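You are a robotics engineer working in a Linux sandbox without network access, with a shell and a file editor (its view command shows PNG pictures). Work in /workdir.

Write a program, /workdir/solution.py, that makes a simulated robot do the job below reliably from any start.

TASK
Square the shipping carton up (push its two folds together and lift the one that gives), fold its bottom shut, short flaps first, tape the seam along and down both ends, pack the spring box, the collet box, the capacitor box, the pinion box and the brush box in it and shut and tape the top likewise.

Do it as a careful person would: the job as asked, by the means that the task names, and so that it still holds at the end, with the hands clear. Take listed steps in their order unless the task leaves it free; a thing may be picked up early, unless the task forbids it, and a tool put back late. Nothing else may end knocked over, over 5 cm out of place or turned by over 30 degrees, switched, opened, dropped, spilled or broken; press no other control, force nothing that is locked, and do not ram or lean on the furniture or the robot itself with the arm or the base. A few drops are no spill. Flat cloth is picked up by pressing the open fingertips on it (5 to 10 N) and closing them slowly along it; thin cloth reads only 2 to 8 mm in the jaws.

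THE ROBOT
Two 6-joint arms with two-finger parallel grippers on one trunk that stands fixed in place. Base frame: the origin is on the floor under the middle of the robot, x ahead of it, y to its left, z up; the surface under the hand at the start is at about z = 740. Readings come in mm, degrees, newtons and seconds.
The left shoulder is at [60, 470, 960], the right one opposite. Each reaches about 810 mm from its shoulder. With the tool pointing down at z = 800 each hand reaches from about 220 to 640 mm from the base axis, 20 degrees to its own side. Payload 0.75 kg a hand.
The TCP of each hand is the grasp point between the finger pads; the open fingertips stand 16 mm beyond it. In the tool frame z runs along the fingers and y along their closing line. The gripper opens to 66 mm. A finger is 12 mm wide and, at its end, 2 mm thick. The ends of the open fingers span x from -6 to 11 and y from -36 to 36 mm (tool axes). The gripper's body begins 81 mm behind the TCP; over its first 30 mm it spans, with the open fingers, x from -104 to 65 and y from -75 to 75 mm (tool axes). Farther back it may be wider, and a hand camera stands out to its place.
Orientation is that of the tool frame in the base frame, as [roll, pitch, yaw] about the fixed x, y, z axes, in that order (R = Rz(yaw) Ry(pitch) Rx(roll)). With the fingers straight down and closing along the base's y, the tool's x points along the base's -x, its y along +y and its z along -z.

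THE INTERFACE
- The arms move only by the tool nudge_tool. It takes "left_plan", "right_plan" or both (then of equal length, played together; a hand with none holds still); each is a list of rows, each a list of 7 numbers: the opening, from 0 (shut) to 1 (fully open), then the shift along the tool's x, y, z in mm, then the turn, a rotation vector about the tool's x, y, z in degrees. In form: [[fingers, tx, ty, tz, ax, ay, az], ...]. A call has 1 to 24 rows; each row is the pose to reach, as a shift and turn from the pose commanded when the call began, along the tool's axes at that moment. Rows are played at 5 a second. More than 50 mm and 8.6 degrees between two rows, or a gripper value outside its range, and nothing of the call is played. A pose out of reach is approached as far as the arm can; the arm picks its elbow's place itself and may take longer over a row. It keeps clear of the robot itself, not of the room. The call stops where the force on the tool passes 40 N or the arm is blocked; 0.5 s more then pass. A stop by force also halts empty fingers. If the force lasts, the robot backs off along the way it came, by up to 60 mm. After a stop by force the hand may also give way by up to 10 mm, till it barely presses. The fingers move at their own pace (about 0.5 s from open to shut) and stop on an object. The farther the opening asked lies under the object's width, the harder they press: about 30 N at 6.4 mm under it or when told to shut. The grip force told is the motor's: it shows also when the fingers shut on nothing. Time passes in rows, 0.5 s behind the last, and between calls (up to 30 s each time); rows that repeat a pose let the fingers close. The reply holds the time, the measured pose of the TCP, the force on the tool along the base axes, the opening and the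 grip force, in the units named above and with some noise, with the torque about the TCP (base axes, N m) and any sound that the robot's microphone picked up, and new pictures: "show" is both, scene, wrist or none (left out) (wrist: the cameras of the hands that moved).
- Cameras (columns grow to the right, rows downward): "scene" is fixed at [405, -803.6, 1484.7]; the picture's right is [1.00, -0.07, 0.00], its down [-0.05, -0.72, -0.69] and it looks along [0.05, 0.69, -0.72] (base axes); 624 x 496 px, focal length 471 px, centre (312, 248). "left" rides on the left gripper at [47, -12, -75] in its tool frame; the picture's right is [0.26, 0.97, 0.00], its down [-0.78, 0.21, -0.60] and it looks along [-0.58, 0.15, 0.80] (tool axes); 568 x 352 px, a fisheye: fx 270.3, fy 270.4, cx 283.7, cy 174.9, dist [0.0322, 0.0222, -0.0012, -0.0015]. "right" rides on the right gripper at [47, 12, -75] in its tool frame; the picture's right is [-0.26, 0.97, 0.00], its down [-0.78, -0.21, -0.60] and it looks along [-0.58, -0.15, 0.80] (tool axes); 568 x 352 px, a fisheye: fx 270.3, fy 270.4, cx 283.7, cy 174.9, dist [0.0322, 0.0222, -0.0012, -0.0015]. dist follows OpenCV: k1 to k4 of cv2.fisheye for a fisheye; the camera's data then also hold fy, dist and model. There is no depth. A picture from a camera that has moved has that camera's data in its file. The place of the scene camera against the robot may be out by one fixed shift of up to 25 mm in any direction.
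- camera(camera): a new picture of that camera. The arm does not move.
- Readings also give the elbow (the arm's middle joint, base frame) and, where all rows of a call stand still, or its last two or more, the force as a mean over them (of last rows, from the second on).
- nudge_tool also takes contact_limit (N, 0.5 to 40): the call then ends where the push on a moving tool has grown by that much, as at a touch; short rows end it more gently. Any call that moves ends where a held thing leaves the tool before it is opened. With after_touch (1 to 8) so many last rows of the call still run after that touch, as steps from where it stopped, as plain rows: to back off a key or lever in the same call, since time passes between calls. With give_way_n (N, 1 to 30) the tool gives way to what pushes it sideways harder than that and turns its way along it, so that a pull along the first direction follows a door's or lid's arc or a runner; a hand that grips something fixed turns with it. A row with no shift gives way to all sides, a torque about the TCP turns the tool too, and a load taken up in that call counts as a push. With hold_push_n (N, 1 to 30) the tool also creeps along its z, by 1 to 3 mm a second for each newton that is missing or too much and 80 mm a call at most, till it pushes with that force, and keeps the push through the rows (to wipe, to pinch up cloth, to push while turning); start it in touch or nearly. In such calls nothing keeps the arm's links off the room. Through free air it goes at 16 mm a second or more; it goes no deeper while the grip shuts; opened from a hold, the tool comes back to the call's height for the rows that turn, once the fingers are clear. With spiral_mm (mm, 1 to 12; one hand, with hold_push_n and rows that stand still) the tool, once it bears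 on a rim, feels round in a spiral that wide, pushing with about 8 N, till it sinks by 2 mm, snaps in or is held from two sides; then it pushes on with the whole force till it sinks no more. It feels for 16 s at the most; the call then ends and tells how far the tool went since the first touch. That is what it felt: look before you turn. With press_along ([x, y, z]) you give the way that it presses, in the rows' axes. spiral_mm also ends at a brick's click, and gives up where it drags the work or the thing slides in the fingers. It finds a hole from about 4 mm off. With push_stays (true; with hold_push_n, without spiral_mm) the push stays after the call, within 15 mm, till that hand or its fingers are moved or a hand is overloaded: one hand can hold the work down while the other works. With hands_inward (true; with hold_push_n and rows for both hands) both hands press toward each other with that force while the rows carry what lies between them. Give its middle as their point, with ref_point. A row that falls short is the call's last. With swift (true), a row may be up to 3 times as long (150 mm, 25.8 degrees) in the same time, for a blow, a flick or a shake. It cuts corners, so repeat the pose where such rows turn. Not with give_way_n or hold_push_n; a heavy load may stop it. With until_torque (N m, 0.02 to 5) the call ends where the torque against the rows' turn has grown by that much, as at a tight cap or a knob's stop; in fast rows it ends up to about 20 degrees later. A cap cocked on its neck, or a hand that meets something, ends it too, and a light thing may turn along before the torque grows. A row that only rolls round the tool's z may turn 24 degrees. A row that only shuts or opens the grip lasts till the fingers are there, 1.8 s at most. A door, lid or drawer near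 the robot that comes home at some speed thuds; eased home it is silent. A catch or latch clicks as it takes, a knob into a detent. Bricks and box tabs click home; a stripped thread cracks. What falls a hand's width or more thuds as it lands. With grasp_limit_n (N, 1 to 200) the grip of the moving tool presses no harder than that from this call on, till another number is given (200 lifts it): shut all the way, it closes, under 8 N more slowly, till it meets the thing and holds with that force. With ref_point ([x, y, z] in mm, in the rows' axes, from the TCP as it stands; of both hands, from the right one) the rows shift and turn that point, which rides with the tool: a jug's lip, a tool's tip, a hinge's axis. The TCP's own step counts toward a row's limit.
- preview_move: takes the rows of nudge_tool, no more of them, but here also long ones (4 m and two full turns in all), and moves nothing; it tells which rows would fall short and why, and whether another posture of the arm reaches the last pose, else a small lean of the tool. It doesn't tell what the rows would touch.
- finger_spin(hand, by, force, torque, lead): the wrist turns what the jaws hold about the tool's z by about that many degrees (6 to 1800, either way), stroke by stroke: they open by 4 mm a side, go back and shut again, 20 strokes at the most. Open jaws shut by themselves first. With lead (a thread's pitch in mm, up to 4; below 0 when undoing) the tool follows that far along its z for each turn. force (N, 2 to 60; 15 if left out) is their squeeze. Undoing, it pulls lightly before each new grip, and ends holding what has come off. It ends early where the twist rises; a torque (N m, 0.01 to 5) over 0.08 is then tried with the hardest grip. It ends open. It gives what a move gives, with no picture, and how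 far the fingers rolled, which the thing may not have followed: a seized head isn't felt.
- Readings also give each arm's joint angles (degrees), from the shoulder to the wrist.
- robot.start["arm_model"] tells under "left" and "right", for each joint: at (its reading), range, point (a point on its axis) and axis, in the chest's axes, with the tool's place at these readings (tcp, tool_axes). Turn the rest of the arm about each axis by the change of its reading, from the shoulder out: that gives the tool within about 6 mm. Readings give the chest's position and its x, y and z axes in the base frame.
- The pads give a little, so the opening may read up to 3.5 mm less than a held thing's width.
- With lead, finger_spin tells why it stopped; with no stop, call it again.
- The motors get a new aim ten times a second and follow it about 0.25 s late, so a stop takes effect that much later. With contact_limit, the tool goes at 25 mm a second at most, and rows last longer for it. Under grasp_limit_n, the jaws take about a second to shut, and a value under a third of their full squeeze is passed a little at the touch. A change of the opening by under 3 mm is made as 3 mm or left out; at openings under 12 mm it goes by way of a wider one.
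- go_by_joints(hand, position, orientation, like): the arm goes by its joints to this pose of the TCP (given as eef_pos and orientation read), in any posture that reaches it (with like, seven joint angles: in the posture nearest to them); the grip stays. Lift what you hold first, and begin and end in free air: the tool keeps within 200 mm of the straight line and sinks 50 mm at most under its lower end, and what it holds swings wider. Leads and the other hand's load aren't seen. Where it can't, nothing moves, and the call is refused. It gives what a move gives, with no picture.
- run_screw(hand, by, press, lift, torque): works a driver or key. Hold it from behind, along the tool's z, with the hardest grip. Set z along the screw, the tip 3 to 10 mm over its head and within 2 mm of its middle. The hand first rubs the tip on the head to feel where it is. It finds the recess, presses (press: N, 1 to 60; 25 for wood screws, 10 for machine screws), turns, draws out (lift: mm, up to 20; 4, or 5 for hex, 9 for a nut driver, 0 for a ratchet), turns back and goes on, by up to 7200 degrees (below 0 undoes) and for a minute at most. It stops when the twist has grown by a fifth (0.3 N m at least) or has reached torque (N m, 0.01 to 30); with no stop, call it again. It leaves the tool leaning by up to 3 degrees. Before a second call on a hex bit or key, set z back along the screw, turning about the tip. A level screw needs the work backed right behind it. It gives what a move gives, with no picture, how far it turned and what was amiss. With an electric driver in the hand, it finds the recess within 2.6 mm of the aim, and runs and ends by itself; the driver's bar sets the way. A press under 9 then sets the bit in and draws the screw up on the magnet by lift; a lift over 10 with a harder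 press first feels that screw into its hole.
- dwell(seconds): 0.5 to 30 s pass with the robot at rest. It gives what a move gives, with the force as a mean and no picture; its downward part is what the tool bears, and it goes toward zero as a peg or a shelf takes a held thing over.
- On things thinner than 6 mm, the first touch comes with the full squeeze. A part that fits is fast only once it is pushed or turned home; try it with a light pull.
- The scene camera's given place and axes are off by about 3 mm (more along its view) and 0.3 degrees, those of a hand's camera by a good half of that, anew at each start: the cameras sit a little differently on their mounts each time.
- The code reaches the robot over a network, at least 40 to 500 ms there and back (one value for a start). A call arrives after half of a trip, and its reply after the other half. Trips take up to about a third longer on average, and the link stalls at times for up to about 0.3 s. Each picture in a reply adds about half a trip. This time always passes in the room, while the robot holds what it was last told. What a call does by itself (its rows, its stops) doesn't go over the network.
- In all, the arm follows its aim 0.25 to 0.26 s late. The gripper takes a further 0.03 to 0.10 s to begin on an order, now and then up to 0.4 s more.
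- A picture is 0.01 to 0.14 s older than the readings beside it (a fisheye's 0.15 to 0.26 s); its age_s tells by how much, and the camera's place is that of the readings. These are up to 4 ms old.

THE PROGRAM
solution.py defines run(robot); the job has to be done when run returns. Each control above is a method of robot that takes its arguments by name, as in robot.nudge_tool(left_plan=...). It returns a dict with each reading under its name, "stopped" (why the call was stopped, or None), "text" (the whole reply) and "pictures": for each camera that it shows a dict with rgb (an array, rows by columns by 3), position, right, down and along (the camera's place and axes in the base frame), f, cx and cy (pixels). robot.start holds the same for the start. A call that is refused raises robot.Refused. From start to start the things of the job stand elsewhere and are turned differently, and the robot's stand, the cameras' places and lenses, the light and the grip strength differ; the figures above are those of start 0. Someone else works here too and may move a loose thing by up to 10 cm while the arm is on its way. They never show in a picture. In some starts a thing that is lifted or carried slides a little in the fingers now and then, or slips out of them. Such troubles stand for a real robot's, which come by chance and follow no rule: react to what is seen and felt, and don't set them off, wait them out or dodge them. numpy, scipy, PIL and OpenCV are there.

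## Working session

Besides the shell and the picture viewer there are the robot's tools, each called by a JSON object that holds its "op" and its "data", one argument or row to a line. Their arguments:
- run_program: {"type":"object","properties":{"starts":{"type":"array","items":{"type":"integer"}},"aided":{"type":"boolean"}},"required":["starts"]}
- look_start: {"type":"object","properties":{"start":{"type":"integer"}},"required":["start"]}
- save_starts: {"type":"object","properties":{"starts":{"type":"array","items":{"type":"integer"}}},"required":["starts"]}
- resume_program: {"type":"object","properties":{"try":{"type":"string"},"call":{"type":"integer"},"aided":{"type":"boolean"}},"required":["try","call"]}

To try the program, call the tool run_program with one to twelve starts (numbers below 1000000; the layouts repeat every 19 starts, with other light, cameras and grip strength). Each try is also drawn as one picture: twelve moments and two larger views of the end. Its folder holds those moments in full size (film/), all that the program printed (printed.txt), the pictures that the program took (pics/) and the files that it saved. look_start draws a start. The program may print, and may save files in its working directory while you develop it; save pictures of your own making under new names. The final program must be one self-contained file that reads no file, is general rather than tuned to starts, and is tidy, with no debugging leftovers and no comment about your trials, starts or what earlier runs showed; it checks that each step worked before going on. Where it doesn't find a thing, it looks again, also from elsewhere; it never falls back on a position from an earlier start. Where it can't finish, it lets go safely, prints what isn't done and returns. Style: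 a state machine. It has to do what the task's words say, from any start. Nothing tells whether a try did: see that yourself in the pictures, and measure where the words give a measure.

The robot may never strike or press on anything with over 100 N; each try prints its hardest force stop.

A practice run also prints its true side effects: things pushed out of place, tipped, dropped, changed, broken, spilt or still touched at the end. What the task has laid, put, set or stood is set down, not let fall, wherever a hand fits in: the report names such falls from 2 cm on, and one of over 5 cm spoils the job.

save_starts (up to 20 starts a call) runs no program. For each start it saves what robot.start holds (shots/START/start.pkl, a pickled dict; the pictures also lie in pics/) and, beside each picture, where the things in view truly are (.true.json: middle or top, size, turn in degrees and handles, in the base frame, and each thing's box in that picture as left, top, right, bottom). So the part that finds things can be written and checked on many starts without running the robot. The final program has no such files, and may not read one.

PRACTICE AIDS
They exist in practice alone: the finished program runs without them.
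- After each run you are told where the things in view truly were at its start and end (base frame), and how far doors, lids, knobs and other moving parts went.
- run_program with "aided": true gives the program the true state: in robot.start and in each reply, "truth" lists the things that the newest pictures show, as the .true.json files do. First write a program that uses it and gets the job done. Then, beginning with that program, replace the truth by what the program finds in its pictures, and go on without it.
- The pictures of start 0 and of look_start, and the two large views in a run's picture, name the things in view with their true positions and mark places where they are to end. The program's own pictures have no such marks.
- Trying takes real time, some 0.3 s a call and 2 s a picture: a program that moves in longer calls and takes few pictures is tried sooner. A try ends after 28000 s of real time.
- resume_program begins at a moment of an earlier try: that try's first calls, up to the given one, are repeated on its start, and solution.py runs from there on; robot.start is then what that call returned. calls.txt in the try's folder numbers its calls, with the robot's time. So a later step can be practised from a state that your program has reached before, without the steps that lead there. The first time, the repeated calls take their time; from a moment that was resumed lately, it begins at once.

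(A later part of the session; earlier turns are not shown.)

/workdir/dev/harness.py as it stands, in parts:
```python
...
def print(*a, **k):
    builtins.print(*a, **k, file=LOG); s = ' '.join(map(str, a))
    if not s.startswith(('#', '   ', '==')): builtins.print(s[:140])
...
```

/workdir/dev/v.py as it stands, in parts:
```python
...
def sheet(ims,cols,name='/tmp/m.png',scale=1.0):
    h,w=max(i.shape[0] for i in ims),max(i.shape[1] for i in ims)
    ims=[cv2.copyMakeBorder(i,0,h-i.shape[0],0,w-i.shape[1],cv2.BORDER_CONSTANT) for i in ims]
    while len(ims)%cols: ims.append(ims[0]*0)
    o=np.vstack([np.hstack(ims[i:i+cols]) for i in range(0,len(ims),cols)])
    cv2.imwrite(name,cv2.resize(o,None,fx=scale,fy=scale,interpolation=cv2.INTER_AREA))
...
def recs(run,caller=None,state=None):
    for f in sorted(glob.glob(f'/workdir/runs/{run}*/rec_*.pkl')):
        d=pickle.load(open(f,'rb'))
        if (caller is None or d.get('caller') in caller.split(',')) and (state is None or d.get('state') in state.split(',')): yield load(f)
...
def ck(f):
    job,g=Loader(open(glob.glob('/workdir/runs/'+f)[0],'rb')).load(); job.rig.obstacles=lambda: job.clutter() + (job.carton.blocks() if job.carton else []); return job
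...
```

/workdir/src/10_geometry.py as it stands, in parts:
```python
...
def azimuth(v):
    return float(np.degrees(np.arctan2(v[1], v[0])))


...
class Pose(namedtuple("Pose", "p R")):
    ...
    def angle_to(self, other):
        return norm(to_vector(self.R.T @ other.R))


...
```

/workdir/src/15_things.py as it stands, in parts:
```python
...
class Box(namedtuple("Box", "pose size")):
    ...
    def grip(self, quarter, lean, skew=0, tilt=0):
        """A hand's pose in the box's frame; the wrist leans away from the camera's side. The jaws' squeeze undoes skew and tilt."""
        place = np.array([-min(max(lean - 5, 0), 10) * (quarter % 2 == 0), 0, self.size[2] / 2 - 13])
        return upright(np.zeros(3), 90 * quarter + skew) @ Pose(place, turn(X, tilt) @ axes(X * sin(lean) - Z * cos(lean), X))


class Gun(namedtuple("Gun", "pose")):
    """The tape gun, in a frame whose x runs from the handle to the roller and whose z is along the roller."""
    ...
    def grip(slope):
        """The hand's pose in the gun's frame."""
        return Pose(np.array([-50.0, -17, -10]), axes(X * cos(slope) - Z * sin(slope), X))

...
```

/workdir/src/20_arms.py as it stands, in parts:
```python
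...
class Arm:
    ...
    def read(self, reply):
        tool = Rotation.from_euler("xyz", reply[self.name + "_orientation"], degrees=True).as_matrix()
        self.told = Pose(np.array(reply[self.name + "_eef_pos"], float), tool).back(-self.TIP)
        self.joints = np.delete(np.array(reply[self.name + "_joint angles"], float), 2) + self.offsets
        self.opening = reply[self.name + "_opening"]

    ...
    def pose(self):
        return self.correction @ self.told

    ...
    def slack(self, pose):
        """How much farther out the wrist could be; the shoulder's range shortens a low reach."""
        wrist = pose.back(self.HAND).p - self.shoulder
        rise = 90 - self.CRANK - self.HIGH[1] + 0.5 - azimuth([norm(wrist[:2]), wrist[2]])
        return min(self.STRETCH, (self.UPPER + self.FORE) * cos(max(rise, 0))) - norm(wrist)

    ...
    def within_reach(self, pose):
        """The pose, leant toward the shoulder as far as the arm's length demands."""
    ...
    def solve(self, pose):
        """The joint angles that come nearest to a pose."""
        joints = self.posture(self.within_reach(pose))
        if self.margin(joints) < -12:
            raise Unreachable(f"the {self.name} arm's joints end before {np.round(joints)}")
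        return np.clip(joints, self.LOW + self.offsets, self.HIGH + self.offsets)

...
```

```bash
cd /workdir; grep -h "held_gun" runs/109_*/log.txt runs/10[0-8]_*/log.txt | cut -c1-110 | head -70; ls runs/109_start50 | head; grep -n "gripped" runs/109_start50/log.txt | cut -c1-400 | head -3; cat src/15_things.py | sed -n 85,131p
```

```text
   held_gun 0.69 hold[-48. -17.  -1.] s38 roller error [2.1 1.5 6.6] 
   held_gun 0.75 hold[-47. -17.  -3.] s34 roller error [ 2.4  1.1 -0.7] 
   held_gun 0.70 hold[-47. -17. -10.] s37 roller error [ 2.  -1.4  3.1] 
   held_gun 0.66 hold[-46. -17. -15.] s32 roller error [ 2.6 -2.3 -4.6] 
   held_gun 0.70 hold[-49. -17.  -4.] s34 roller error [4.3 1.1 4.1] 
   held_gun 0.73 hold[-45. -17. -12.] s31 roller error [ 2.6 -0.1 -4.2] 
   held_gun 0.67 hold[-43. -17.  -8.] s36 roller error [ 1.1 -1.7  5.2] 
   held_gun 0.65 hold[-43. -17. -13.] s29 roller error [-0.7 -0.8  0.1] 
   held_gun 0.70 hold[-53. -18.  -7.] s38 roller error [ 7.  -1.9  4.2] 
   held_gun 0.73 hold[-52. -17.  -9.] s35 roller error [ 5.9 -3.2 -0.2] 
   held_gun 0.70 hold[-46. -17.  -4.] s30 roller error [ 6.3 -5.8 -2. ] 
   held_gun 0.86 hold[-49. -17.  -8.] s33 roller error [12.1 -2.2  3.6] 
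   held_gun 0.59 hold[-50. -17.  -2.] s34 roller error [ 3.2 -2.4  1.8] 
   held_gun 0.67 hold[-46. -17. -13.] s31 roller error [ 1.6 -1.2 -0.7] 
   held_gun 0.69 hold[-51. -17.  -0.] s57 roller error [17.8 -2.9 64.5] 
   held_gun 0.68 hold[-50. -17.  -4.] s56 roller error [16.9 -4.9 67.1] 
   held_gun 0.73 hold[-53. -17.  -2.] s57 roller error [18.  -3.4 66.6] 
   held_gun 0.71 hold[-52. -17.  -3.] s57 roller error [18.5 -2.9 69.2] 
   held_gun 0.69 hold[-53. -17.  -4.] s56 roller error [18.5 -3.1 70.1] 
   held_gun 0.69 hold[-48. -17. -10.] s31 roller error [ 3.9 -1.  -5.2] 
   held_gun 0.82 hold[-49. -17.  -9.] s32 roller error [ 7.6 -5.7 -5.2] 
   held_gun 0.85 hold[-52. -17.  -6.] s29 roller error [ 7.  -5.5 -4.6] 
   held_gun 0.82 hold[-49. -17.  -9.] s32 roller error [ 6.8 -4.8 -4.5] 
   held_gun 0.86 hold[-50. -17.  -8.] s32 roller error [ 7.5 -4.2 -5. ] 
   held_gun 0.69 hold[-42. -17.  -9.] s31 roller error [ 0.1 -2.1 -3.4] 
   held_gun 0.78 hold[-40. -17.  -8.] s30 roller error [ 0.8 -0.3 -2.4] 
   held_gun 0.49 hold[-40. -17.  -6.] s33 roller error [-1.5  2.6  3.4] 
   held_gun 0.62 hold[-41. -17.  -9.] s28 roller error [ 1.2  0.9 -5.4] 
   held_gun 0.63 hold[-43. -17.   0.] s33 roller error [ 3.3 -2.1  2.4] 
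   held_gun 0.68 hold[-44. -17.  -3.] s33 roller error [ 3.2 -1.6  0.2] 
   held_gun 0.63 hold[-50. -17.   4.] s33 roller error [ 1.7 -0.8  8.3] 
   held_gun 0.67 hold[-44. -17.  -2.] s33 roller error [ 2.3 -2.3 -1.2] 
   held_gun 0.68 hold[-42. -17. -10.] s33 roller error [-1.6  0.   5.9] 
   held_gun 0.68 hold[-42. -17. -11.] s33 roller error [-2.9 -0.3  5.1] 
   held_gun 0.57 hold[-42. -17. -11.] s33 roller error [ 0.4 -3.   2.3] 
   held_gun 0.58 hold[-40. -17. -11.] s33 roller error [-0.1 -1.8  4. ] 
   held_gun 0.69 hold[-44. -17.  -8.] s32 roller error [ 3.8 -1.8  0.6] 
   held_gun 0.67 hold[-52. -17.  -7.] s27 roller error [  4.3  -2.6 -13.6] 
   held_gun 0.74 hold[-55. -17.   3.] s23 roller error [ 5.7 -5.  -1.4] 
   held_gun 0.69 hold[-34. -17.  -1.] s34 roller error [ 5.4 -1.3 -1.9] 
   held_gun 0.69 hold[-37. -17.  -1.] s30 roller error [ 4.4 -3.6 -0.6] 
   held_gun 0.72 hold[-39. -17.  -4.] s35 roller error [ 3.5 -1.1  0.6] 
   held_gun 0.55 hold[-32. -16. -25.] s48 roller error [16.  -3.9 55.1] 
   held_gun 0.72 hold[-37. -17.  -1.] s30 roller error [ 4.7 -2.5 -1.8] 
   held_gun 0.73 hold[-38. -17.  -1.] s30 roller error [ 5.  -2.7 -1.5] 
   held_gun 0.72 hold[-37. -17.   0.] s29 roller error [ 5.4 -2.2  0.1] 
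   held_gun 0.66 hold[-46. -17.  -7.] s35 roller error [ 2.3 -0.3  5.7] 
   held_gun 0.69 hold[-47. -17.  -9.] s28 roller error [ 2.7  1.8 -0.9] 
   held_gun 0.68 hold[-40. -17.  -9.] s30 roller error [ 0.6 -1.8 -3.3] 
   held_gun 0.85 hold[-49. -17.  -7.] s33 roller error [ 0.8 -3.3  5.6] 
   held_gun 0.86 hold[-46. -17. -11.] s37 roller error [ 0.7 -1.8  6.5] 
   held_gun 0.56 hold[-44. -17.  -1.] s36 roller error [ 1.6 -0.6  4.5] 
   held_gun 0.64 hold[-39. -17.  -8.] s30 roller error [-1.7 -0.4 -1.1] 
   held_gun 0.61 hold[-41. -17. -10.] s30 roller error [-0.3  0.6 -2.4] 
   held_gun 0.61 hold[-51. -17.  -3.] s36 roller error [3.8 3.1 4.1] 
   held_gun 0.75 hold[-51. -17.  -5.] s34 roller error [ 3.1  4.2 -3.4] 
   held_gun 0.68 hold[-52. -17.  -1.] s34 roller error [3.8 2.6 3.6] 
   held_gun 0.70 hold[-43. -17.  -6.] s33 roller error [ 0.5 -0.7 -2.3] 
   held_gun 0.67 hold[-45. -17.  -4.] s34 roller error [ 1.5 -2.5  4.8] 
   held_gun 0.64 hold[-48. -17. -10.] s34 roller error [ 4.9 -0.9 -4.7] 
   held_gun 0.76 hold[-31. -17. -14.] s54 roller error [ 2.  -0.2 16.7] 
   held_gun 0.68 hold[-34. -17. -10.] s32 roller error [ 9.4 -0.4 -9.6] 
   held_gun 0.66 hold[-52. -17.  -9.] s30 roller error [ 3.6 -2.8  1.7] 
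   held_gun 0.72 hold[-49. -17. -12.] s31 roller error [ 1.8 -0.  -1.7] 
   held_gun 0.71 hold[-44. -17.  -2.] s32 roller error [ 3.6 -4.   0.7] 
   held_gun 0.73 hold[-46. -17.  -2.] s32 roller error [ 4.8 -0.5 -0.9] 
   held_gun 0.70 hold[-50. -17.  -7.] s36 roller error [1.9 0.4 3.9] 
   held_gun 0.70 hold[-45. -17.  -4.] s34 roller error [0.8 0.2 1.1] 
calls.txt
ck_0000_survey.pkl
ck_0036_seek.pkl
ck_0044_clear.pkl
ck_0063_clear.pkl
ck_0088_clear.pkl
ck_0102_seek.pkl
ck_0110_clear.pkl
ck_0130_slide.pkl
ck_0138_inspect.pkl
101:#306 gripped l[-1  1  1]o66 r[2 0 0]o22 
109:#339 gripped r[3 0 0]o22 
117:#372 gripped r[0 0 0]o22 
        return self._replace(pose=pose)

    def blocks(self):
        return [Block(self.pose, self.size / 2)]

    def footprint(self):
        return self.pose.at(np.array([[1, 1, 0], [1, -1, 0], [-1, 1, 0], [-1, -1, 0]]) * self.size / 2)

    def grip(self, quarter, lean, skew=0, tilt=0):
        """A hand's pose in the box's frame; the wrist leans away from the camera's side. The jaws' squeeze undoes skew and tilt."""
        place = np.array([-min(max(lean - 5, 0), 10) * (quarter % 2 == 0), 0, self.size[2] / 2 - 13])
        return upright(np.zeros(3), 90 * quarter + skew) @ Pose(place, turn(X, tilt) @ axes(X * sin(lean) - Z * cos(lean), X))


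class Gun(namedtuple("Gun", "pose")):
    """The tape gun, in a frame whose x runs from the handle to the roller and whose z is along the roller."""

    ON_SIDE, WEIGHT = 29.0, 5.0
    ROLLER, ROLLER_RADIUS = np.array([141.5, -50.5, 0]), 12.0
    BALLS = np.array([[42, 8, 0, 58], [130, -45, 0, 32], [-40, -17, 0, 25], [-130, -17, 0, 25]], float)

    def moved(self, pose):
        return self._replace(pose=pose)

    def blocks(self):
        """The coloured parts: the handle, and the roll as eight slices."""
        roll = [Block(self.pose @ upright([37, 11, 2], 22.5 * i), np.array([51.0, 10.1, 24])) for i in range(8)]
        return [Block(self.pose @ upright([-89.5, -15.5, 1], 0), np.array([64.0, 10, 18]))] + roll

    @staticmethod
    def grip(slope):
        """The hand's pose in the gun's frame."""
        return Pose(np.array([-50.0, -17, -10]), axes(X * cos(slope) - Z * sin(slope), X))

    def bulk(self):
        return self.blocks()[:1] + [Block(self.pose @ upright([60, 0, 0], 0), np.array([94.0, 63, 29]))]


class Handle(Gun):
    """What a hand's camera sees of the tape gun from close by."""

    def blocks(self):
        return [Block(self.pose @ upright([-86.5, -17, 1], 0), np.array([62.0, 10, 18]))]


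BOXES = {"spring": (60, 40, 26), "collet": (70, 42, 30), "capacitor": (66, 46, 32), "pinion": (50, 50, 36),
         "brush": (56, 36, 24)}
```

```bash
cd /workdir; sed -n 96,106p runs/109_start50/log.txt | cut -c1-300; grep -n "^#30[3-9]\|^#31[0-3]" -A1 runs/109_start50/plays.txt | cut -c1-260 | head -50; sed -n 303,312p runs/109_start50/calls.txt | cut -c1-260; ls runs/109_start50/pics | sed -n 1,200p | tr '\n' ' ' | cut -c1-1500
```

```text
#292 0 l[-4 -4  3]o66 r[-2  6  3]o66 C[ 443 -157  864] y-41 t0 w87 b89/53/89/51
#293 25 l[ 1 -1  2]o66 r[-1  0  1]o66 C[ 442 -157  864] y-41 t0 w87 b89/53/89/51
   carton 0.97 d[ 0 -1  0] y-0 w1 b-3/2/12/1  C[ 442 -157  864] y-41 t0 w87 b89/53/89/51 
== #299 t=740 r=551 take_gun
   locate han 0.95 at [ 679. -636.  769.] ? 
#306 gripped l[-1  1  1]o66 r[2 0 0]o22 
== #308 t=766 r=566 tape
   held_gun 0.69 hold[-51. -17.  -0.] s57 roller error [17.8 -2.9 64.5] 
#322 down r[ 5 -4 12]o22 C[ 442 -157  864] y-41 t1 w87 b86/55/100/52 roller[ 635 -145 -152] lean83 hold[-48 -20 -10] s65
   locate han 0.92 at [ 677. -642.  769.] ? 
tape: the tape gun has not tipped against the hand
303 753.5 s nudge_tool
304 754.5 s nudge_tool
305 756.4 s nudge_tool
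306 760.0 s nudge_tool
307 765.0 s nudge_tool
308 766.4 s nudge_tool
309 771.4 s nudge_tool
310 776.4 s nudge_tool
311 780.6 s nudge_tool
312 784.8 s nudge_tool
000_left.json 000_left.png 000_right.json 000_right.png 000_scene.json 000_scene.png 008_scene.json 008_scene.png 012_left.json 012_left.png 014_left.json 014_left.png 017_left.json 017_left.png 021_left.json 021_left.png 025_left.json 025_left.png 030_right.json 030_right.png 033_right.json 033_right.png 036_right.json 036_right.png 040_right.json 040_right.png 045_right.json 045_right.png 049_scene.json 049_scene.png 052_scene.json 052_scene.png 057_left.json 057_left.png 058_right.json 058_right.png 064_left.json 064_left.png 079_left.json 079_left.png 088_left.json 088_left.png 109_left.json 109_left.png 117_left.json 117_left.png 131_scene.json 131_scene.png 135_left.json 135_left.png 136_right.json 136_right.png 141_left.json 141_left.png 156_left.json 156_left.png 162_scene.json 162_scene.png 163_right.json 163_right.png 171_scene.json 171_scene.png 172_left.json 172_left.png 173_right.json 173_right.png 176_scene.json 176_scene.png 177_left.json 177_left.png 178_right.json 178_right.png 196_scene.json 196_scene.png 197_left.json 197_left.png 198_right.json 198_right.png 204_scene.json 204_scene.png 205_right.json 205_right.png 218_scene.json 218_scene.png 219_left.json 219_left.png 220_right.json 220_right.png 227_scene.json 227_scene.png 228_left.json 228_left.png 229_right.json 229_right.png 245_scene.json 245_scene.png 246_left.json 246_left.png 247_right.json 247_right.png 250_scene.json 250_scene.png 251_right.json 251_right.png 262_scene.json 262_scene.png 263_l
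```

```bash
cd /workdir; cat src/20_arms.py
```

```text
# ---------------------------------------------------------------- the arms

Goal = namedtuple("Goal", "pose grip push", defaults=(None, NO_PUSH))


class Arm:
    """Kinematics and state of one arm, with a model of its soft, sticky joints.

    Poses and joint angles are the true ones: the robot's readings plus the offsets that calibration has found.
    """

    UPPER, FORE, HAND, TIP, CRANK = 305.94, 300.0, 216.0, 16.0, 11.31
    LOW = np.array([-173, -102, 6, -173, -103, -173.0])
    HIGH = np.array([173, 68, 175, 173, 124, 173.0])
    STRETCH = 601.0
    BENCH = Block(upright([-200, 0, 400], 0), np.array([390.0, 700, 435]))
    TABLE_TOP = Block(upright([600, 0, TABLE - 50], 0), np.array([400.0, 900, 50]))
    STIFFNESS = np.radians([85, 265, 227, 48, 70, 25])
    STRAIN = np.array([5.3, 9, 9, 9, 9, 9])
    FRICTION = np.array([0.30, 0.30, 0.45, 0.2, 0.17, 0.33])
    DRAG = np.array([0, 0.055, 0, 0, 0, 0])
    SAG = np.array([0, 0.19, 0.14, 1.4, 0.65, 0])
    FINGER_BALLS = np.array([[0, 30, -12, 12], [0, -30, -12, 12], [0, 35, -55, 26], [0, -35, -55, 26]], float)
    BODY_BALLS = np.array([[0, -56, -110, 21], [0, 56, -110, 21], [0, -28, -110, 24], [0, 28, -110, 24], [51, 0, -100, 17],
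                           [-82, 0, -135, 27], [-45, 0, -135, 18], [0, 0, -145, 38], [0, 0, -216, 48]], float)
    HAND_BALLS = np.vstack([FINGER_BALLS, BODY_BALLS])

    def __init__(self, name, reply):
        self.name = name
        side = 1 if name == "left" else -1
        self.shoulder = np.array([60.0, 470.0 * side, 960.0])
        self.signs = np.array([-side, 1, 1, -side, 1, -side], float)
        self.offsets, self.base = np.zeros(6), np.zeros(3)
        self.read(reply)
        self.grip = 1.0
        self.load, self.contact = None, np.zeros(3)
        self.cargo = np.zeros((0, 4))
        self.rest()

    def read(self, reply):
        tool = Rotation.from_euler("xyz", reply[self.name + "_orientation"], degrees=True).as_matrix()
        self.told = Pose(np.array(reply[self.name + "_eef_pos"], float), tool).back(-self.TIP)
        self.joints = np.delete(np.array(reply[self.name + "_joint angles"], float), 2) + self.offsets
        self.opening = reply[self.name + "_opening"]

    def as_told(self, joints):
        """The pose that the robot takes the hand to have at these true joint angles."""
        return self.forward(joints - self.offsets) - self.base

    @property
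    def correction(self):
        """What turns the robot's idea of a pose near the hand into the true one."""
        return self.forward(self.joints) @ self.as_told(self.joints).inverse()

    @property
    def pose(self):
        return self.correction @ self.told

    def calibrate(self, offsets, base):
        """Adds to the joints' offsets and to the shift of the arm's base."""
        self.offsets, self.joints, self.aim = self.offsets + offsets, self.joints + offsets, self.aim + offsets
        self.base, self.shoulder = self.base + base, self.shoulder + base

    def rest(self):
        """Takes the measured pose for the commanded one, as the robot does after a stop."""
        self.sent, self.aim, self.push = self.told, self.joints.copy(), NO_PUSH
        self.drift, self.trim, self.synced = np.zeros(6), np.zeros(6), False

    @property
    def target(self):
        return self.forward(self.aim)

    def chain(self, joints):
        """The hand's pose, and a point and the direction of every joint's axis."""
        q = joints * self.signs
        waist = turn(Z, q[0])
        elbow = self.shoulder + waist @ turn(Y, q[1] + self.CRANK) @ Z * self.UPPER
        fore = waist @ turn(Y, q[1] + q[2] - 90)
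        wrist = elbow + fore[:, 0] * self.FORE
        twisted = fore @ turn(X, q[3])
        bent = twisted @ turn(Y, q[4])
        hand = Pose(wrist + bent[:, 0] * self.HAND, bent @ turn(X, q[5]) @ turn(Y, 90))
        points = np.array([self.shoulder, self.shoulder, elbow, wrist, wrist, wrist])
        ways = np.array([Z, waist[:, 1], waist[:, 1], fore[:, 0], twisted[:, 1], bent[:, 0]])
        return hand, points, ways * self.signs[:, None]

    def forward(self, joints):
        return self.chain(joints)[0]

    def slack(self, pose):
        """How much farther out the wrist could be; the shoulder's range shortens a low reach."""
        wrist = pose.back(self.HAND).p - self.shoulder
        rise = 90 - self.CRANK - self.HIGH[1] + 0.5 - azimuth([norm(wrist[:2]), wrist[2]])
        return min(self.STRETCH, (self.UPPER + self.FORE) * cos(max(rise, 0))) - norm(wrist)

    def posture(self, pose):
        """The joint angles for a pose, with the wrist bent forward, whatever the joints' ranges."""
        wrist = pose.back(self.HAND).p - self.shoulder
        span = min(norm(wrist), self.UPPER + self.FORE - 0.5)
        rise = np.degrees(np.arccos((self.UPPER ** 2 + span ** 2 - self.FORE ** 2) / (2 * self.UPPER * span)))
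        knee = np.degrees(np.arccos((self.UPPER ** 2 + self.FORE ** 2 - span ** 2) / (2 * self.UPPER * self.FORE)))
        arm = [azimuth(wrist), azimuth([wrist[2], norm(wrist[:2])]) - rise - self.CRANK, 180 - knee + self.CRANK]
        m = (turn(Z, arm[0]) @ turn(Y, arm[1] + arm[2] - 90)).T @ pose.R @ turn(Y, -90)
        twist, roll = azimuth([-m[2, 0], m[1, 0]]), azimuth([m[0, 2], m[0, 1]])
        bend = np.degrees(np.arccos(np.clip(m[0, 0], -1, 1)))
        return np.array(arm + [twist, bend, roll]) * self.signs

    def margin(self, joints):
        return float(min((joints - self.offsets - self.LOW).min(), (self.HIGH + self.offsets - joints).min()))

    def within_reach(self, pose):
        """The pose, leant toward the shoulder as far as the arm's length demands."""
        axis = np.cross(pose.R[:, 2], pose.p - self.shoulder)
        for lean in range(70):
            leant = pose.turned(unit(axis), lean) if lean else pose
            if self.slack(leant) >= 0:
                return leant
        raise Unreachable(f"the {self.name} arm is too short")

    def solve(self, pose):
        """The joint angles that come nearest to a pose."""
        joints = self.posture(self.within_reach(pose))
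        if self.margin(joints) < -12:
            raise Unreachable(f"the {self.name} arm's joints end before {np.round(joints)}")
        return np.clip(joints, self.LOW + self.offsets, self.HIGH + self.offsets)

    def room(self, poses, blocks):
        """How far the hand's body keeps from blocks."""
        centres = np.array([pose.at(self.BODY_BALLS[:, :3]) for pose in poses])
        return min((gap(block, centres) - self.BODY_BALLS[:, 3]).min() for block in blocks)

    def ease(self, poses, blocks=()):
        """How far the arm keeps from its limits and from blocks along a way."""
        way = poses[:1]
        for pose in poses[1:]:
            count = int(max(way[-1].angle_to(pose) / 12, norm(pose.p - way[-1].p) / 50)) + 1
            way += [way[-1].toward(pose, (i + 1) / count) for i in range(count)]
        spare = min(10 + min(self.slack(pose) for pose in way) / 3, 2 * self.room(way, [self.BENCH, self.TABLE_TOP, *blocks]))
        try:
            joints = np.array([self.posture(self.within_reach(pose)) for pose in way])
        except Unreachable:
            return -np.inf
        jump = np.abs(np.diff(joints, axis=0)).max(initial=0)
        return min(spare, min(map(self.margin, joints)) + 8, joints[:, 4].min() - 10, (70 - jump) / 1.5)

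    def torques(self, joints, place, force):
        """Joint torques (N m) that a force at a place makes."""
        _, points, ways = self.chain(joints)
        return np.einsum("ij,ij->i", np.cross(place - points, force), ways) / 1000

    def command(self, joints, push):
        """The pose to command so that the arm comes to these joint angles and pushes with this force."""
        hand, points, ways = self.chain(joints)
        weights = [((points[2] + points[3]) / 2, 8.8, 3), (hand.back(156).p, 7.8, 6), ((points[1] + points[2]) / 2, 7.8, 2)]
        gravity = sum(self.torques(joints, place, -weight * Z) * (np.arange(6) < count) for place, weight, count in weights)
        effort = self.torques(joints, hand.at(self.contact), push)
        if self.load is not None:
            effort = effort + self.torques(joints, hand.at(self.load[1]), self.load[0] * Z)
        friction = (self.FRICTION + self.DRAG * np.abs(gravity)) * self.drift
        strain = np.clip(effort / self.STIFFNESS, -self.STRAIN, self.STRAIN)
        return self.as_told(joints - self.SAG * gravity + strain + friction + self.trim)

    def balls(self, joints, laden=True):
        """Spheres (x, y, z, radius) that enclose the hand, what it holds and the arm."""
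        hand, points, _ = self.chain(joints)
        local = np.vstack([self.HAND_BALLS, self.cargo]) if laden else self.HAND_BALLS
        links = np.vstack([np.linspace(points[1], points[2], 5)[2:-1], np.linspace(points[2], points[3], 6)[:-1]])
        return np.vstack([np.column_stack([hand.at(local[:, :3]), local[:, 3]]), np.column_stack([links, np.full(len(links), 48)])])


class Rig:
    """Moves both arms."""

    READY = np.array([5, -25, 105, 0, 85, 0.0])

    def __init__(self, robot):
        self.robot = robot
        self.left, self.right = self.arms = Arm("left", robot.start), Arm("right", robot.start)
        self.obstacles = lambda: []
        self.rips = 0

    def call(self, control, **arguments):
        reply = getattr(self.robot, control)(**arguments)
        if "left_eef_pos" in reply:
            for arm in self.arms:
                arm.read(reply)
        self.rips += sum(line.count("rip") for line in reply["text"].splitlines() if line.startswith("heard"))
        return reply

    def halt(self, reason):
        for arm in self.arms:
            arm.rest()
        raise Blocked(reason)

    def wait(self, seconds):
        self.call("dwell", seconds=seconds)

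    def play(self, tracks, **options):
        """Runs tracks {arm: [(joints, grip, push), ...]} of equal length."""
        rows = {arm: [] for arm in tracks}
        for knots in zip(*tracks.values()):
            steps = {}
            for arm, (joints, grip, push) in zip(tracks, knots):
                arm.drift = np.clip(arm.drift + (joints - arm.aim) / 0.2, -1, 1)
                arm.aim, arm.grip, arm.push = joints, min(grip, 1.0), push
                steps[arm] = (rows[arm][-1][0] if rows[arm] else arm.sent), arm.command(joints, push)
            parts = max(int(max(norm(a.back(Arm.TIP).p - b.back(Arm.TIP).p) / 46, a.angle_to(b) / 8.3)) + 1
                        for a, b in steps.values())
            for arm, (a, b) in steps.items():
                rows[arm] += [(a.toward(b, (i + 1) / parts), arm.grip) for i in range(parts)]
        count = len(next(iter(rows.values())))
        chunk = -(-count // -(-count // 24))
        for first in range(0, count, chunk):
            plans = {}
            for arm in tracks:
                origin = arm.sent.back(Arm.TIP)
                part = rows[arm][first:first + chunk]
                plans[arm.name + "_plan"] = [[float(v) for v in (grip, *origin.local(pose.back(Arm.TIP).p),
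                                                                 *to_vector(origin.R.T @ pose.R))] for pose, grip in part]
                arm.sent = part[-1][0]
            reply = self.call("nudge_tool", **plans, **options)
            if reply["stopped"] or "would meet" in reply["text"].replace("would meet the robot's body", ""):
                self.halt(reply["stopped"] or "the arms would meet")
            if "out of reach" in reply["text"]:
                for arm in tracks:
                    arm.synced = False

    def move(self, ways, step=25.0, sweep=6.0, **options):
        """Takes hands along straight lines through {arm: goal or goals}, `step` mm and `sweep` degrees a row."""
        ways = {arm: [g if isinstance(g, Goal) else Goal(g) for g in (way if isinstance(way, list) else [way])]
                for arm, way in ways.items()}
        legs = max(len(way) for way in ways.values())
        last = {arm: Goal(arm.target, arm.grip, arm.push) for arm in ways}
        tracks = {arm: [] for arm in ways}
        for leg in range(legs):
            goals = {arm: way[min(leg, len(way) - 1)] for arm, way in ways.items()}
            goals = {arm: Goal(arm.within_reach(g.pose), last[arm].grip if g.grip is None else g.grip, g.push)
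                     for arm, g in goals.items()}
            count = max(int(max(norm(g.pose.p - last[arm].pose.p) / step, g.pose.angle_to(last[arm].pose) / sweep,
                                norm(g.push - last[arm].push) / 4)) + 1 for arm, g in goals.items())
            shares = list(np.arange(1, count + 1) / count)
            if leg == legs - 1:
                shares[-1:] = [1 - 0.4 / count, 1 - 0.1 / count, 1]
            for arm, goal in goals.items():
                for share in shares:
                    joints = arm.solve(last[arm].pose.toward(goal.pose, share))
                    if np.abs(joints - (tracks[arm][-1][0] if tracks[arm] else arm.aim)).max() > 100:
                        raise Unreachable(f"the {arm.name} wrist would have to flip")
                    tracks[arm].append((joints, goal.grip, last[arm].push + share * (goal.push - last[arm].push)))
            last = goals
        self.play(tracks, **options)

    def insist(self, stages, most):
        """Takes hands through stages {arm: goal}; a hand that falls behind pushes up to `most` harder than its goal says."""
        extra = dict.fromkeys(stages[0], 0.0)
        for goals in stages:
            for _ in range(3):
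                self.move({arm: goal._replace(push=goal.push + extra[arm] * unit(goal.push)) for arm, goal in goals.items()}, step=8)
                lags = {arm: (arm.target.p - arm.pose.p) @ unit(goal.push) for arm, goal in goals.items()}
                self.note(np.array(list(extra.values())))
                extra = {arm: np.clip(extra[arm] + 0.2 * lag, -2, most) for arm, lag in lags.items()}
                if max(lags.values()) < 6:
                    break

    def jaws(self, grips, rows=4, **options):
        self.play({arm: [(arm.aim, grip, arm.push)] * rows for arm, grip in grips.items()}, **options)

    def settle(self, arms, tolerance=2.0, rounds=3):
        """Makes up for what the joints' friction has left of the way; for hands in free air."""
        for _ in range(rounds):
            astray = [arm for arm in arms if norm(arm.pose.p - arm.target.p) > tolerance]
            if not astray:
                return
            for arm in astray:
                levers = np.array([arm.torques(arm.aim, arm.pose.p, force)[:3] for force in np.eye(3)]) * np.radians(1000)
                error = np.r_[np.linalg.solve(levers.T @ levers + 0.3 * np.eye(3), levers.T @ (arm.target.p - arm.pose.p)), 0, 0, 0]
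                error[np.abs(error) < 0.05] = 0
                onward = error * arm.drift > 0.5 * np.abs(error)
                arm.trim = np.clip(arm.trim + np.where(onward, error, 0.3 * error), -1.5, 1.5)
                arm.drift = np.where(error != 0, np.sign(error), arm.drift)
            self.play({arm: [(arm.aim, arm.grip, arm.push)] * 2 for arm in astray})

    def sync(self, arm, joints):
        """Goes to nearby joint angles by an absolute order, after which the commanded pose is known again."""
        arm.drift, arm.trim = np.sign(joints - arm.aim), np.zeros(6)
        pose = arm.command(joints, NO_PUSH)
        try:
            reply = self.call("go_by_joints", hand=arm.name, position=pose.back(Arm.TIP).p.tolist(),
                              orientation=Rotation.from_matrix(pose.R).as_euler("xyz", degrees=True).tolist(),
                              like=np.insert(joints - arm.offsets, 2, 0).tolist())
        except self.robot.Refused:
            return
        if reply["stopped"]:
            self.halt(reply["stopped"])
        arm.sent, arm.aim, arm.push, arm.synced = pose, joints, NO_PUSH, True

    def clearance(self, arm, joints, blocks):
        """How far the arm keeps from the table, the other arm and each block."""
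        balls = arm.balls(joints)
        other = self.arms[arm is self.left]
        theirs = other.balls(other.aim)
        gaps = [balls[:, 2] - TABLE - 45 - balls[:, 3],
                (np.linalg.norm(balls[:, None, :3] - theirs[:, :3], axis=2) - theirs[:, 3]).min(1) - balls[:, 3]]
        gaps += [gap(block, balls[:, :3]) - balls[:, 3] for block in blocks + [arm.BENCH]]
        return np.array([values.min() for values in gaps])

    def route(self, arm, joints):
        """Joint angles to pass on the way to `joints` so as to keep clear of everything."""
        def raised(q, height):
            pose = arm.forward(q) + height * Z
            try:
                return [arm.solve(pose)] if height else []
            except Unreachable:
                return []

        def worst(stops):
            samples = [a + (b - a) * share for a, b in zip(stops, stops[1:])
                       for share in np.linspace(0, 1, int(np.abs(b - a).max() / 6) + 2)]
            return min((self.clearance(arm, q, blocks) - enough).min() for q in samples)

        blocks = self.obstacles()
        enough = np.minimum(np.minimum(self.clearance(arm, arm.aim, blocks), self.clearance(arm, joints, blocks)) - 3, 25)
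        best, most = None, -np.inf
        for middle, height in itertools.product(([], [self.READY]), (0, 60, 130, 220)):
            stops = [arm.aim] + raised(arm.aim, height) + middle + raised(joints, height) + [joints]
            room = worst(stops)
            if room > most:
                best, most = stops, room
            if room >= 0:
                break
        return best

    def travel(self, arm, goal, grip=None, pace=7.0):
        """Takes a hand through free air to a pose or to joint angles."""
        joints = arm.solve(goal) if isinstance(goal, Pose) else goal
        stops = self.route(arm, joints)
        arm.trim = np.zeros(6)
        for a, b in zip(stops, stops[1:]):
            count = int(1.5 * (np.abs(b - a) * [1.8, 1.8, 1.6, 0.8, 1, 0.7]).max() / pace) + 2
            shares = (1 - cos(np.arange(1, count + 1) * 180 / count)) / 2
            self.play({arm: [(a + (b - a) * share, arm.grip if grip is None else grip, NO_PUSH) for share in shares]})
        if not arm.synced or np.abs(arm.joints - joints).max() > 8 or norm(arm.pose.p - arm.target.p) > 18:
            self.sync(arm, joints)
        if np.abs(arm.joints - joints).max() > 8:
            self.halt(f"the {arm.name} arm did not get there")

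    def begin(self, arm, ways, grip=None, avoid=(), enough=25):
        """Takes a hand to the start of the easiest of {choice: poses}, earlier ones winning ties; gives the choice."""
        rated = {choice: arm.ease(poses, avoid) for choice, poses in ways.items()}
        choice = max(rated, key=lambda c: min(rated[c], enough))
        if rated[choice] < -8:
            raise Unreachable(f"the {arm.name} arm finds no way to do that there")
        self.travel(arm, ways[choice][0], grip)
        return choice
```

```bash
cd /workdir; ls runs/109_start50/pics | grep png | awk -F_ '$1>295 && $1<335' | tr '\n' ' '; cat dev/v.py | head -60
```

```text
297_scene.png 298_left.png 299_right.png 302_scene.png 303_left.png 304_right.png 319_scene.png 320_left.png 321_right.png 326_scene.png 327_left.png 328_right.png """offline vision helpers"""
import sys,glob,pickle,json,time
exec(compile(''.join(open(f).read() for f in sorted(glob.glob('/workdir/src/*.py'))),'src','exec'))
np.set_printoptions(suppress=True, precision=1, linewidth=200)
def truth(s):
    T={}
    for c in('scene','left','right'):
        for t in json.load(open(f'/workdir/shots/{s}/pics/000_{c}.true.json'))['things']: T[t['name']]=t
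    return T
def overlay(view,rgb,things,s=2,covers=()):
    im=cv2.resize(np.ascontiguousarray(rgb[:,:,::-1]),None,fx=s,fy=s,interpolation=cv2.INTER_CUBIC)
    m=cv2.resize(view.clear,None,fx=s,fy=s,interpolation=cv2.INTER_NEAREST)<0.5
    im[m]=im[m]*0.8+np.array([35,0,20])
    for kind,thing in things:
        e=edges_in(view,kind,thing.blocks(),covers)
        ok=contrasts(view,kind,e,2).max(1)>0.3
        for p,o,k in zip(e.pixel,e.outline,ok):
            cv2.circle(im,(((p+0.5)*s-0.5)*16).astype(int),18,((0,255,0) if o else (255,160,0)) if k else ((0,0,255) if o else (255,0,255)),-1,cv2.LINE_AA,4)
    return im
I=upright(np.zeros(3),0)
def sheet(ims,cols,name='/tmp/m.png',scale=1.0):
    h,w=max(i.shape[0] for i in ims),max(i.shape[1] for i in ims)
    ims=[cv2.copyMakeBorder(i,0,h-i.shape[0],0,w-i.shape[1],cv2.BORDER_CONSTANT) for i in ims]
    while len(ims)%cols: ims.append(ims[0]*0)
    o=np.vstack([np.hstack(ims[i:i+cols]) for i in range(0,len(ims),cols)])
    cv2.imwrite(name,cv2.resize(o,None,fx=scale,fy=scale,interpolation=cv2.INTER_AREA))
class Plain(namedtuple('Plain','pose half')):
    def blocks(s): return [Block(s.pose,s.half)]
def flat_truth(T):
    t=T['shipping carton']; R=axes(-turn(Z,t['yaw'])@Y,heading(t['yaw']))
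    return Carton(Pose(np.array(t['centre'])+R@[75,4.6,0],R),2.0,(0.0,)*8)
h=open('/workdir/dev/harness.py').read(); exec(h[h.index('def true_carton'):h.index('class Dev')])
def unplain(v):
    if isinstance(v,tuple) and v and isinstance(v[0],str): return globals()[v[0]](*[unplain(u) for u in v[1:]])
    if isinstance(v,dict): return {k:unplain(u) for k,u in v.items()}
    return [unplain(u) for u in v] if isinstance(v,list) else v
class Rec: pass
def load(f):
    r=Rec(); r.__dict__=pickle.load(open(f,'rb')); r.n=int(f[-8:-4]); r.name=f.split('/')[-2]+':%d'%r.n
    for k in('carton','guesses','boxes','gun','gun_hold','scene'): setattr(r,k,unplain(getattr(r,k)))
    r.arms=[Arm(n,r.last) for n in('left','right')]
    for a,c in zip(r.arms,r.calib): a.calibrate(*c)
    r.E=Eyes.__new__(Eyes); r.E.arms={a.name:a for a in r.arms}; r.views=[]
    for n,p in r.pics.items():
        p['rgb']=cv2.imdecode(np.frombuffer(p['rgb'],np.uint8),1)[:,:,::-1]
        v=View(n,p,r.scene if n=='scene' else r.E.arms[n].correction,r.arms); v.table=r.table[n]; v.rgb=p['rgb']; r.views.append(v)
    r.covers=[b.blocks()[0] for b in r.boxes.values()]+(r.gun.bulk() if r.gun and r.gun_hold is None else [])
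    def true(e=None):
        c=true_carton(r.truth,e or (r.guesses or [r.carton])[0]); return c.moved(c.pose+r.gauge)
    r.true=true
    return r
def recs(run,caller=None,state=None):
    for f in sorted(glob.glob(f'/workdir/runs/{run}*/rec_*.pkl')):
        d=pickle.load(open(f,'rb'))
        if (caller is None or d.get('caller') in caller.split(',')) and (state is None or d.get('state') in state.split(',')): yield load(f)
def rec(run,n): return load(glob.glob(f'/workdir/runs/{run}*/rec_{n:04d}.pkl')[0])
class Loader(pickle.Unpickler):
    def find_class(s, m, n): return globals()[n] if n in globals() and not m.startswith(('numpy', 'scipy', 'builtins', 'collections')) else super().find_class(m, n)
def ck(f):
    job,g=Loader(open(glob.glob('/workdir/runs/'+f)[0],'rb')).load(); job.rig.obstacles=lambda: job.clutter() + (job.carton.blocks() if job.carton else []); return job
```

```bash
cd /workdir; cat > /tmp/a.py <<'E'
exec(open('/workdir/dev/v.py').read())
P='/workdir/runs/109_start50/pics/'
ims=[cv2.imread(P+n) for n in('304_right.png','319_scene.png','320_left.png','321_right.png')]
sheet(ims,2)
j=ck('109_start50/ck_0308*')
a=j.right
g=j.gun_home
print(g.pose.p, azimuth(g.pose.R[:,0]))
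for up in (0,50,100,150,190):
    h=g.pose@Gun.grip(72)+up*Z
    print(up,a.slack(h),a.within_reach(h).angle_to(h), a.solve(h))
print(a.pose.p,a.pose.R)
E
python /tmp/a.py
```

```text
[ 679.2 -636.3  769. ] 2.0227030232432446
0 59.62732102719974 0.0 [-20.2  50.5  66.8   9.3  46.3 152.3]
50 61.79608782856508 0.0 [-20.2  45.8  65.6   8.5  52.2 153.5]
100 54.26023333549722 0.0 [-20.2  42.2  62.4   7.8  59.  154.7]
150 42.333833131332995 0.0 [-20.2  39.8  56.9   7.3  66.7 155.9]
190 29.81290556873671 0.0 [-20.2  39.2  50.3   7.   73.8 156.8]
[ 631.6 -653.9  947.2] [[ 0.9  0.   0.3]
 [ 0.  -1.   0. ]
 [ 0.3 -0.  -0.9]]
```

View /tmp/m.png

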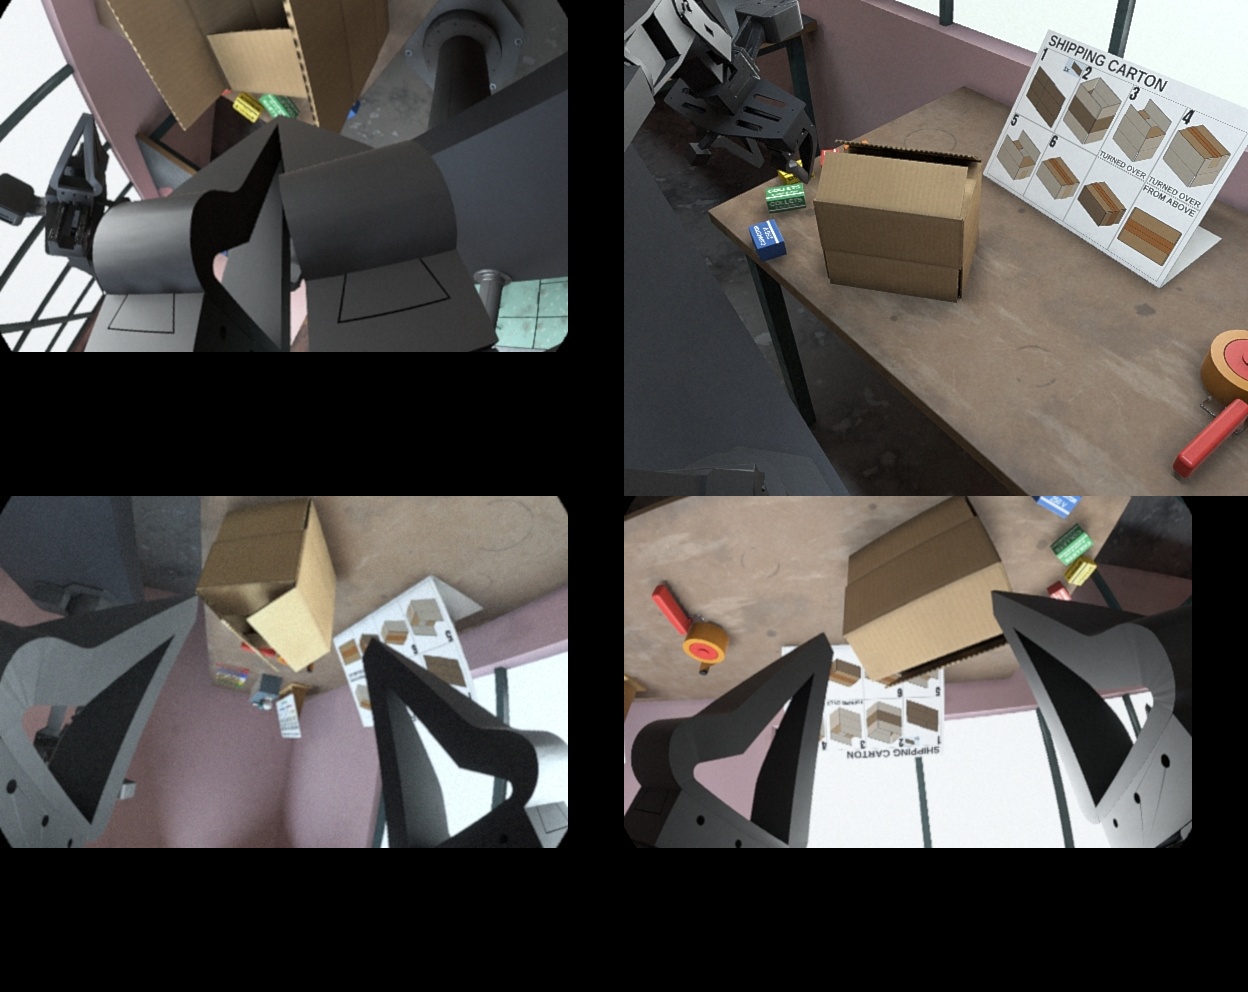

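```bash
cd /workdir; cat > /tmp/a.py <<'E'
exec(open('/workdir/dev/v.py').read())
ims=[]
for run in ('109_start50','109_start29'):
    r=next(recs(run,state='tape'))
    print(r.name,[v.name for v in r.views])
    for v in r.views: ims.append(cv2.resize(np.ascontiguousarray(v.rgb[:,:,::-1]),None,fx=1.3,fy=1.3))
sheet(ims,2)
E
python /tmp/a.py
```

```text
109_start50:314 ['scene', 'left']
109_start29:238 ['scene', 'left']
```

View /tmp/m.png

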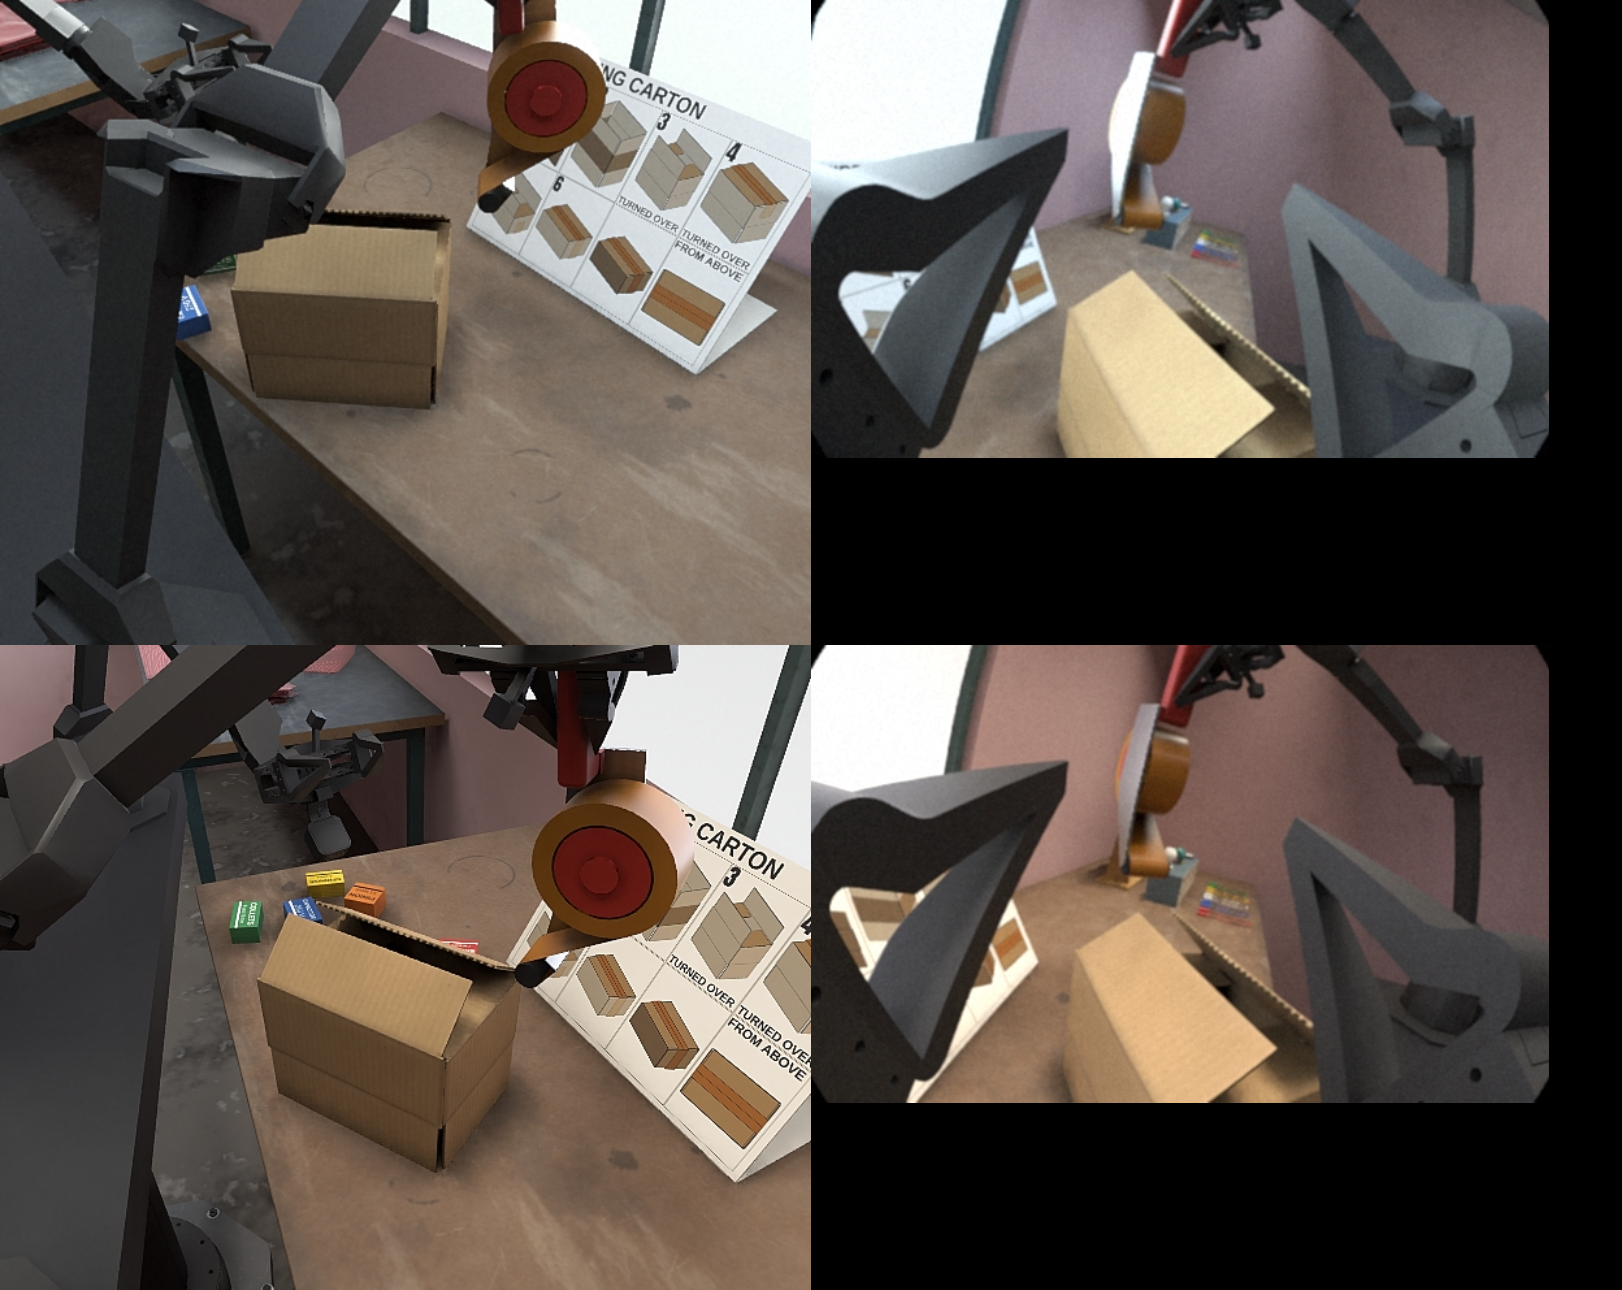

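```bash
cd /workdir; grep -n "held_gun" -B3 -A14 dev/harness.py | cut -c1-220 | head -70; grep -n "def held_gun" -A26 src/30_vision.py; sed -n 107,112p runs/109_start50/log.txt | cut -c1-300
```

```text
82-logged('carton', lambda s, a, r: versus('carton', *r))
83-for _n in ('locate', 'find', 'refine'): logged(_n, lambda s, a, r: versus(a[1], *r))
84-logged('free_places', lambda s, a, r: f'{len(r)} {r.min(0)[:2]} {r.max(0)[:2]}')
85:logged('held_gun', log_held); logged('calibrate', log_calibrate); logged('tape_is_whole', lambda s, a, r: r)
86-def plain(v):
87-    if isinstance(v, (Pose, Carton, Box, Gun)): return (type(v).__name__, *[plain(u) for u in v])
88-    if isinstance(v, dict): return {k: plain(u) for k, u in v.items()}
89-    return [plain(u) for u in v] if isinstance(v, list) else v
90-def views(s, *names):
91-    out, pics, T = [], {}, {}
92-    for name in names:
93-        rep = s.rig.call('camera', camera=name); pics[name] = picture = dict(rep['pictures'][name]); T.update(truth_of(rep))
94-        view = View(name, picture, s.arms[name].correction if name in s.arms else s.scene_correction, s.rig.arms)
95-        view.table = s.table[name]; out.append(view)
96-    Dev.T = T = {**truth_of(s.rig.robot.last), **T}; job = Dev.job
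97-    if Dev.state == 'survey': Dev.flat = {**getattr(Dev, 'flat', {}), **T}
98-    if CFG.get('rec', '1') == '1':
99-        for p in pics.values(): p['rgb'] = cv2.imencode('.png', np.asarray(p['rgb'])[:, :, ::-1])[1].tobytes()
457:    def held_gun(self, views, hold, covers):
458-        """The hand's pose in the frame of the gun that it holds, and the support for it."""
459-        hand, starts, results = self.arms["right"].pose, [view.x for view in views], []
460-        for pivot in (0, 14, -14, 28):
461-            def make(x):
462-                return Gun(hand @ Pose(x[:3], from_vector(x[3:] + pivot * Y)) @ hold.inverse())
463-
464-            gun = fit(views, "gun", make, [6, 0.5, 6, 0.3, 10, 0.3], (20, 14, 10, 7, 5, 3, 3), covers)
465-            results.append((gun.pose.inverse() @ hand, support(views, "gun", gun, covers)))
466-            for view, start in zip(views, starts):
467-                view.adjust(start)
468-            if results[-1][1] > self.PLAIN:
469-                break
470-        return max(results, key=lambda result: result[1])
== #332 t=834 r=616 take_gun
   locate han 0.95 at [ 678. -642.  769.] ? 
#339 gripped r[3 0 0]o22 
== #341 t=857 r=630 tape
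   held_gun 0.68 hold[-50. -17.  -4.] s56 roller error [16.9 -4.9 67.1] 
#355 down r[ 6 -4 14]o22  roller[ 633 -143 -151] lean83 hold[-46 -20 -10] s65
```

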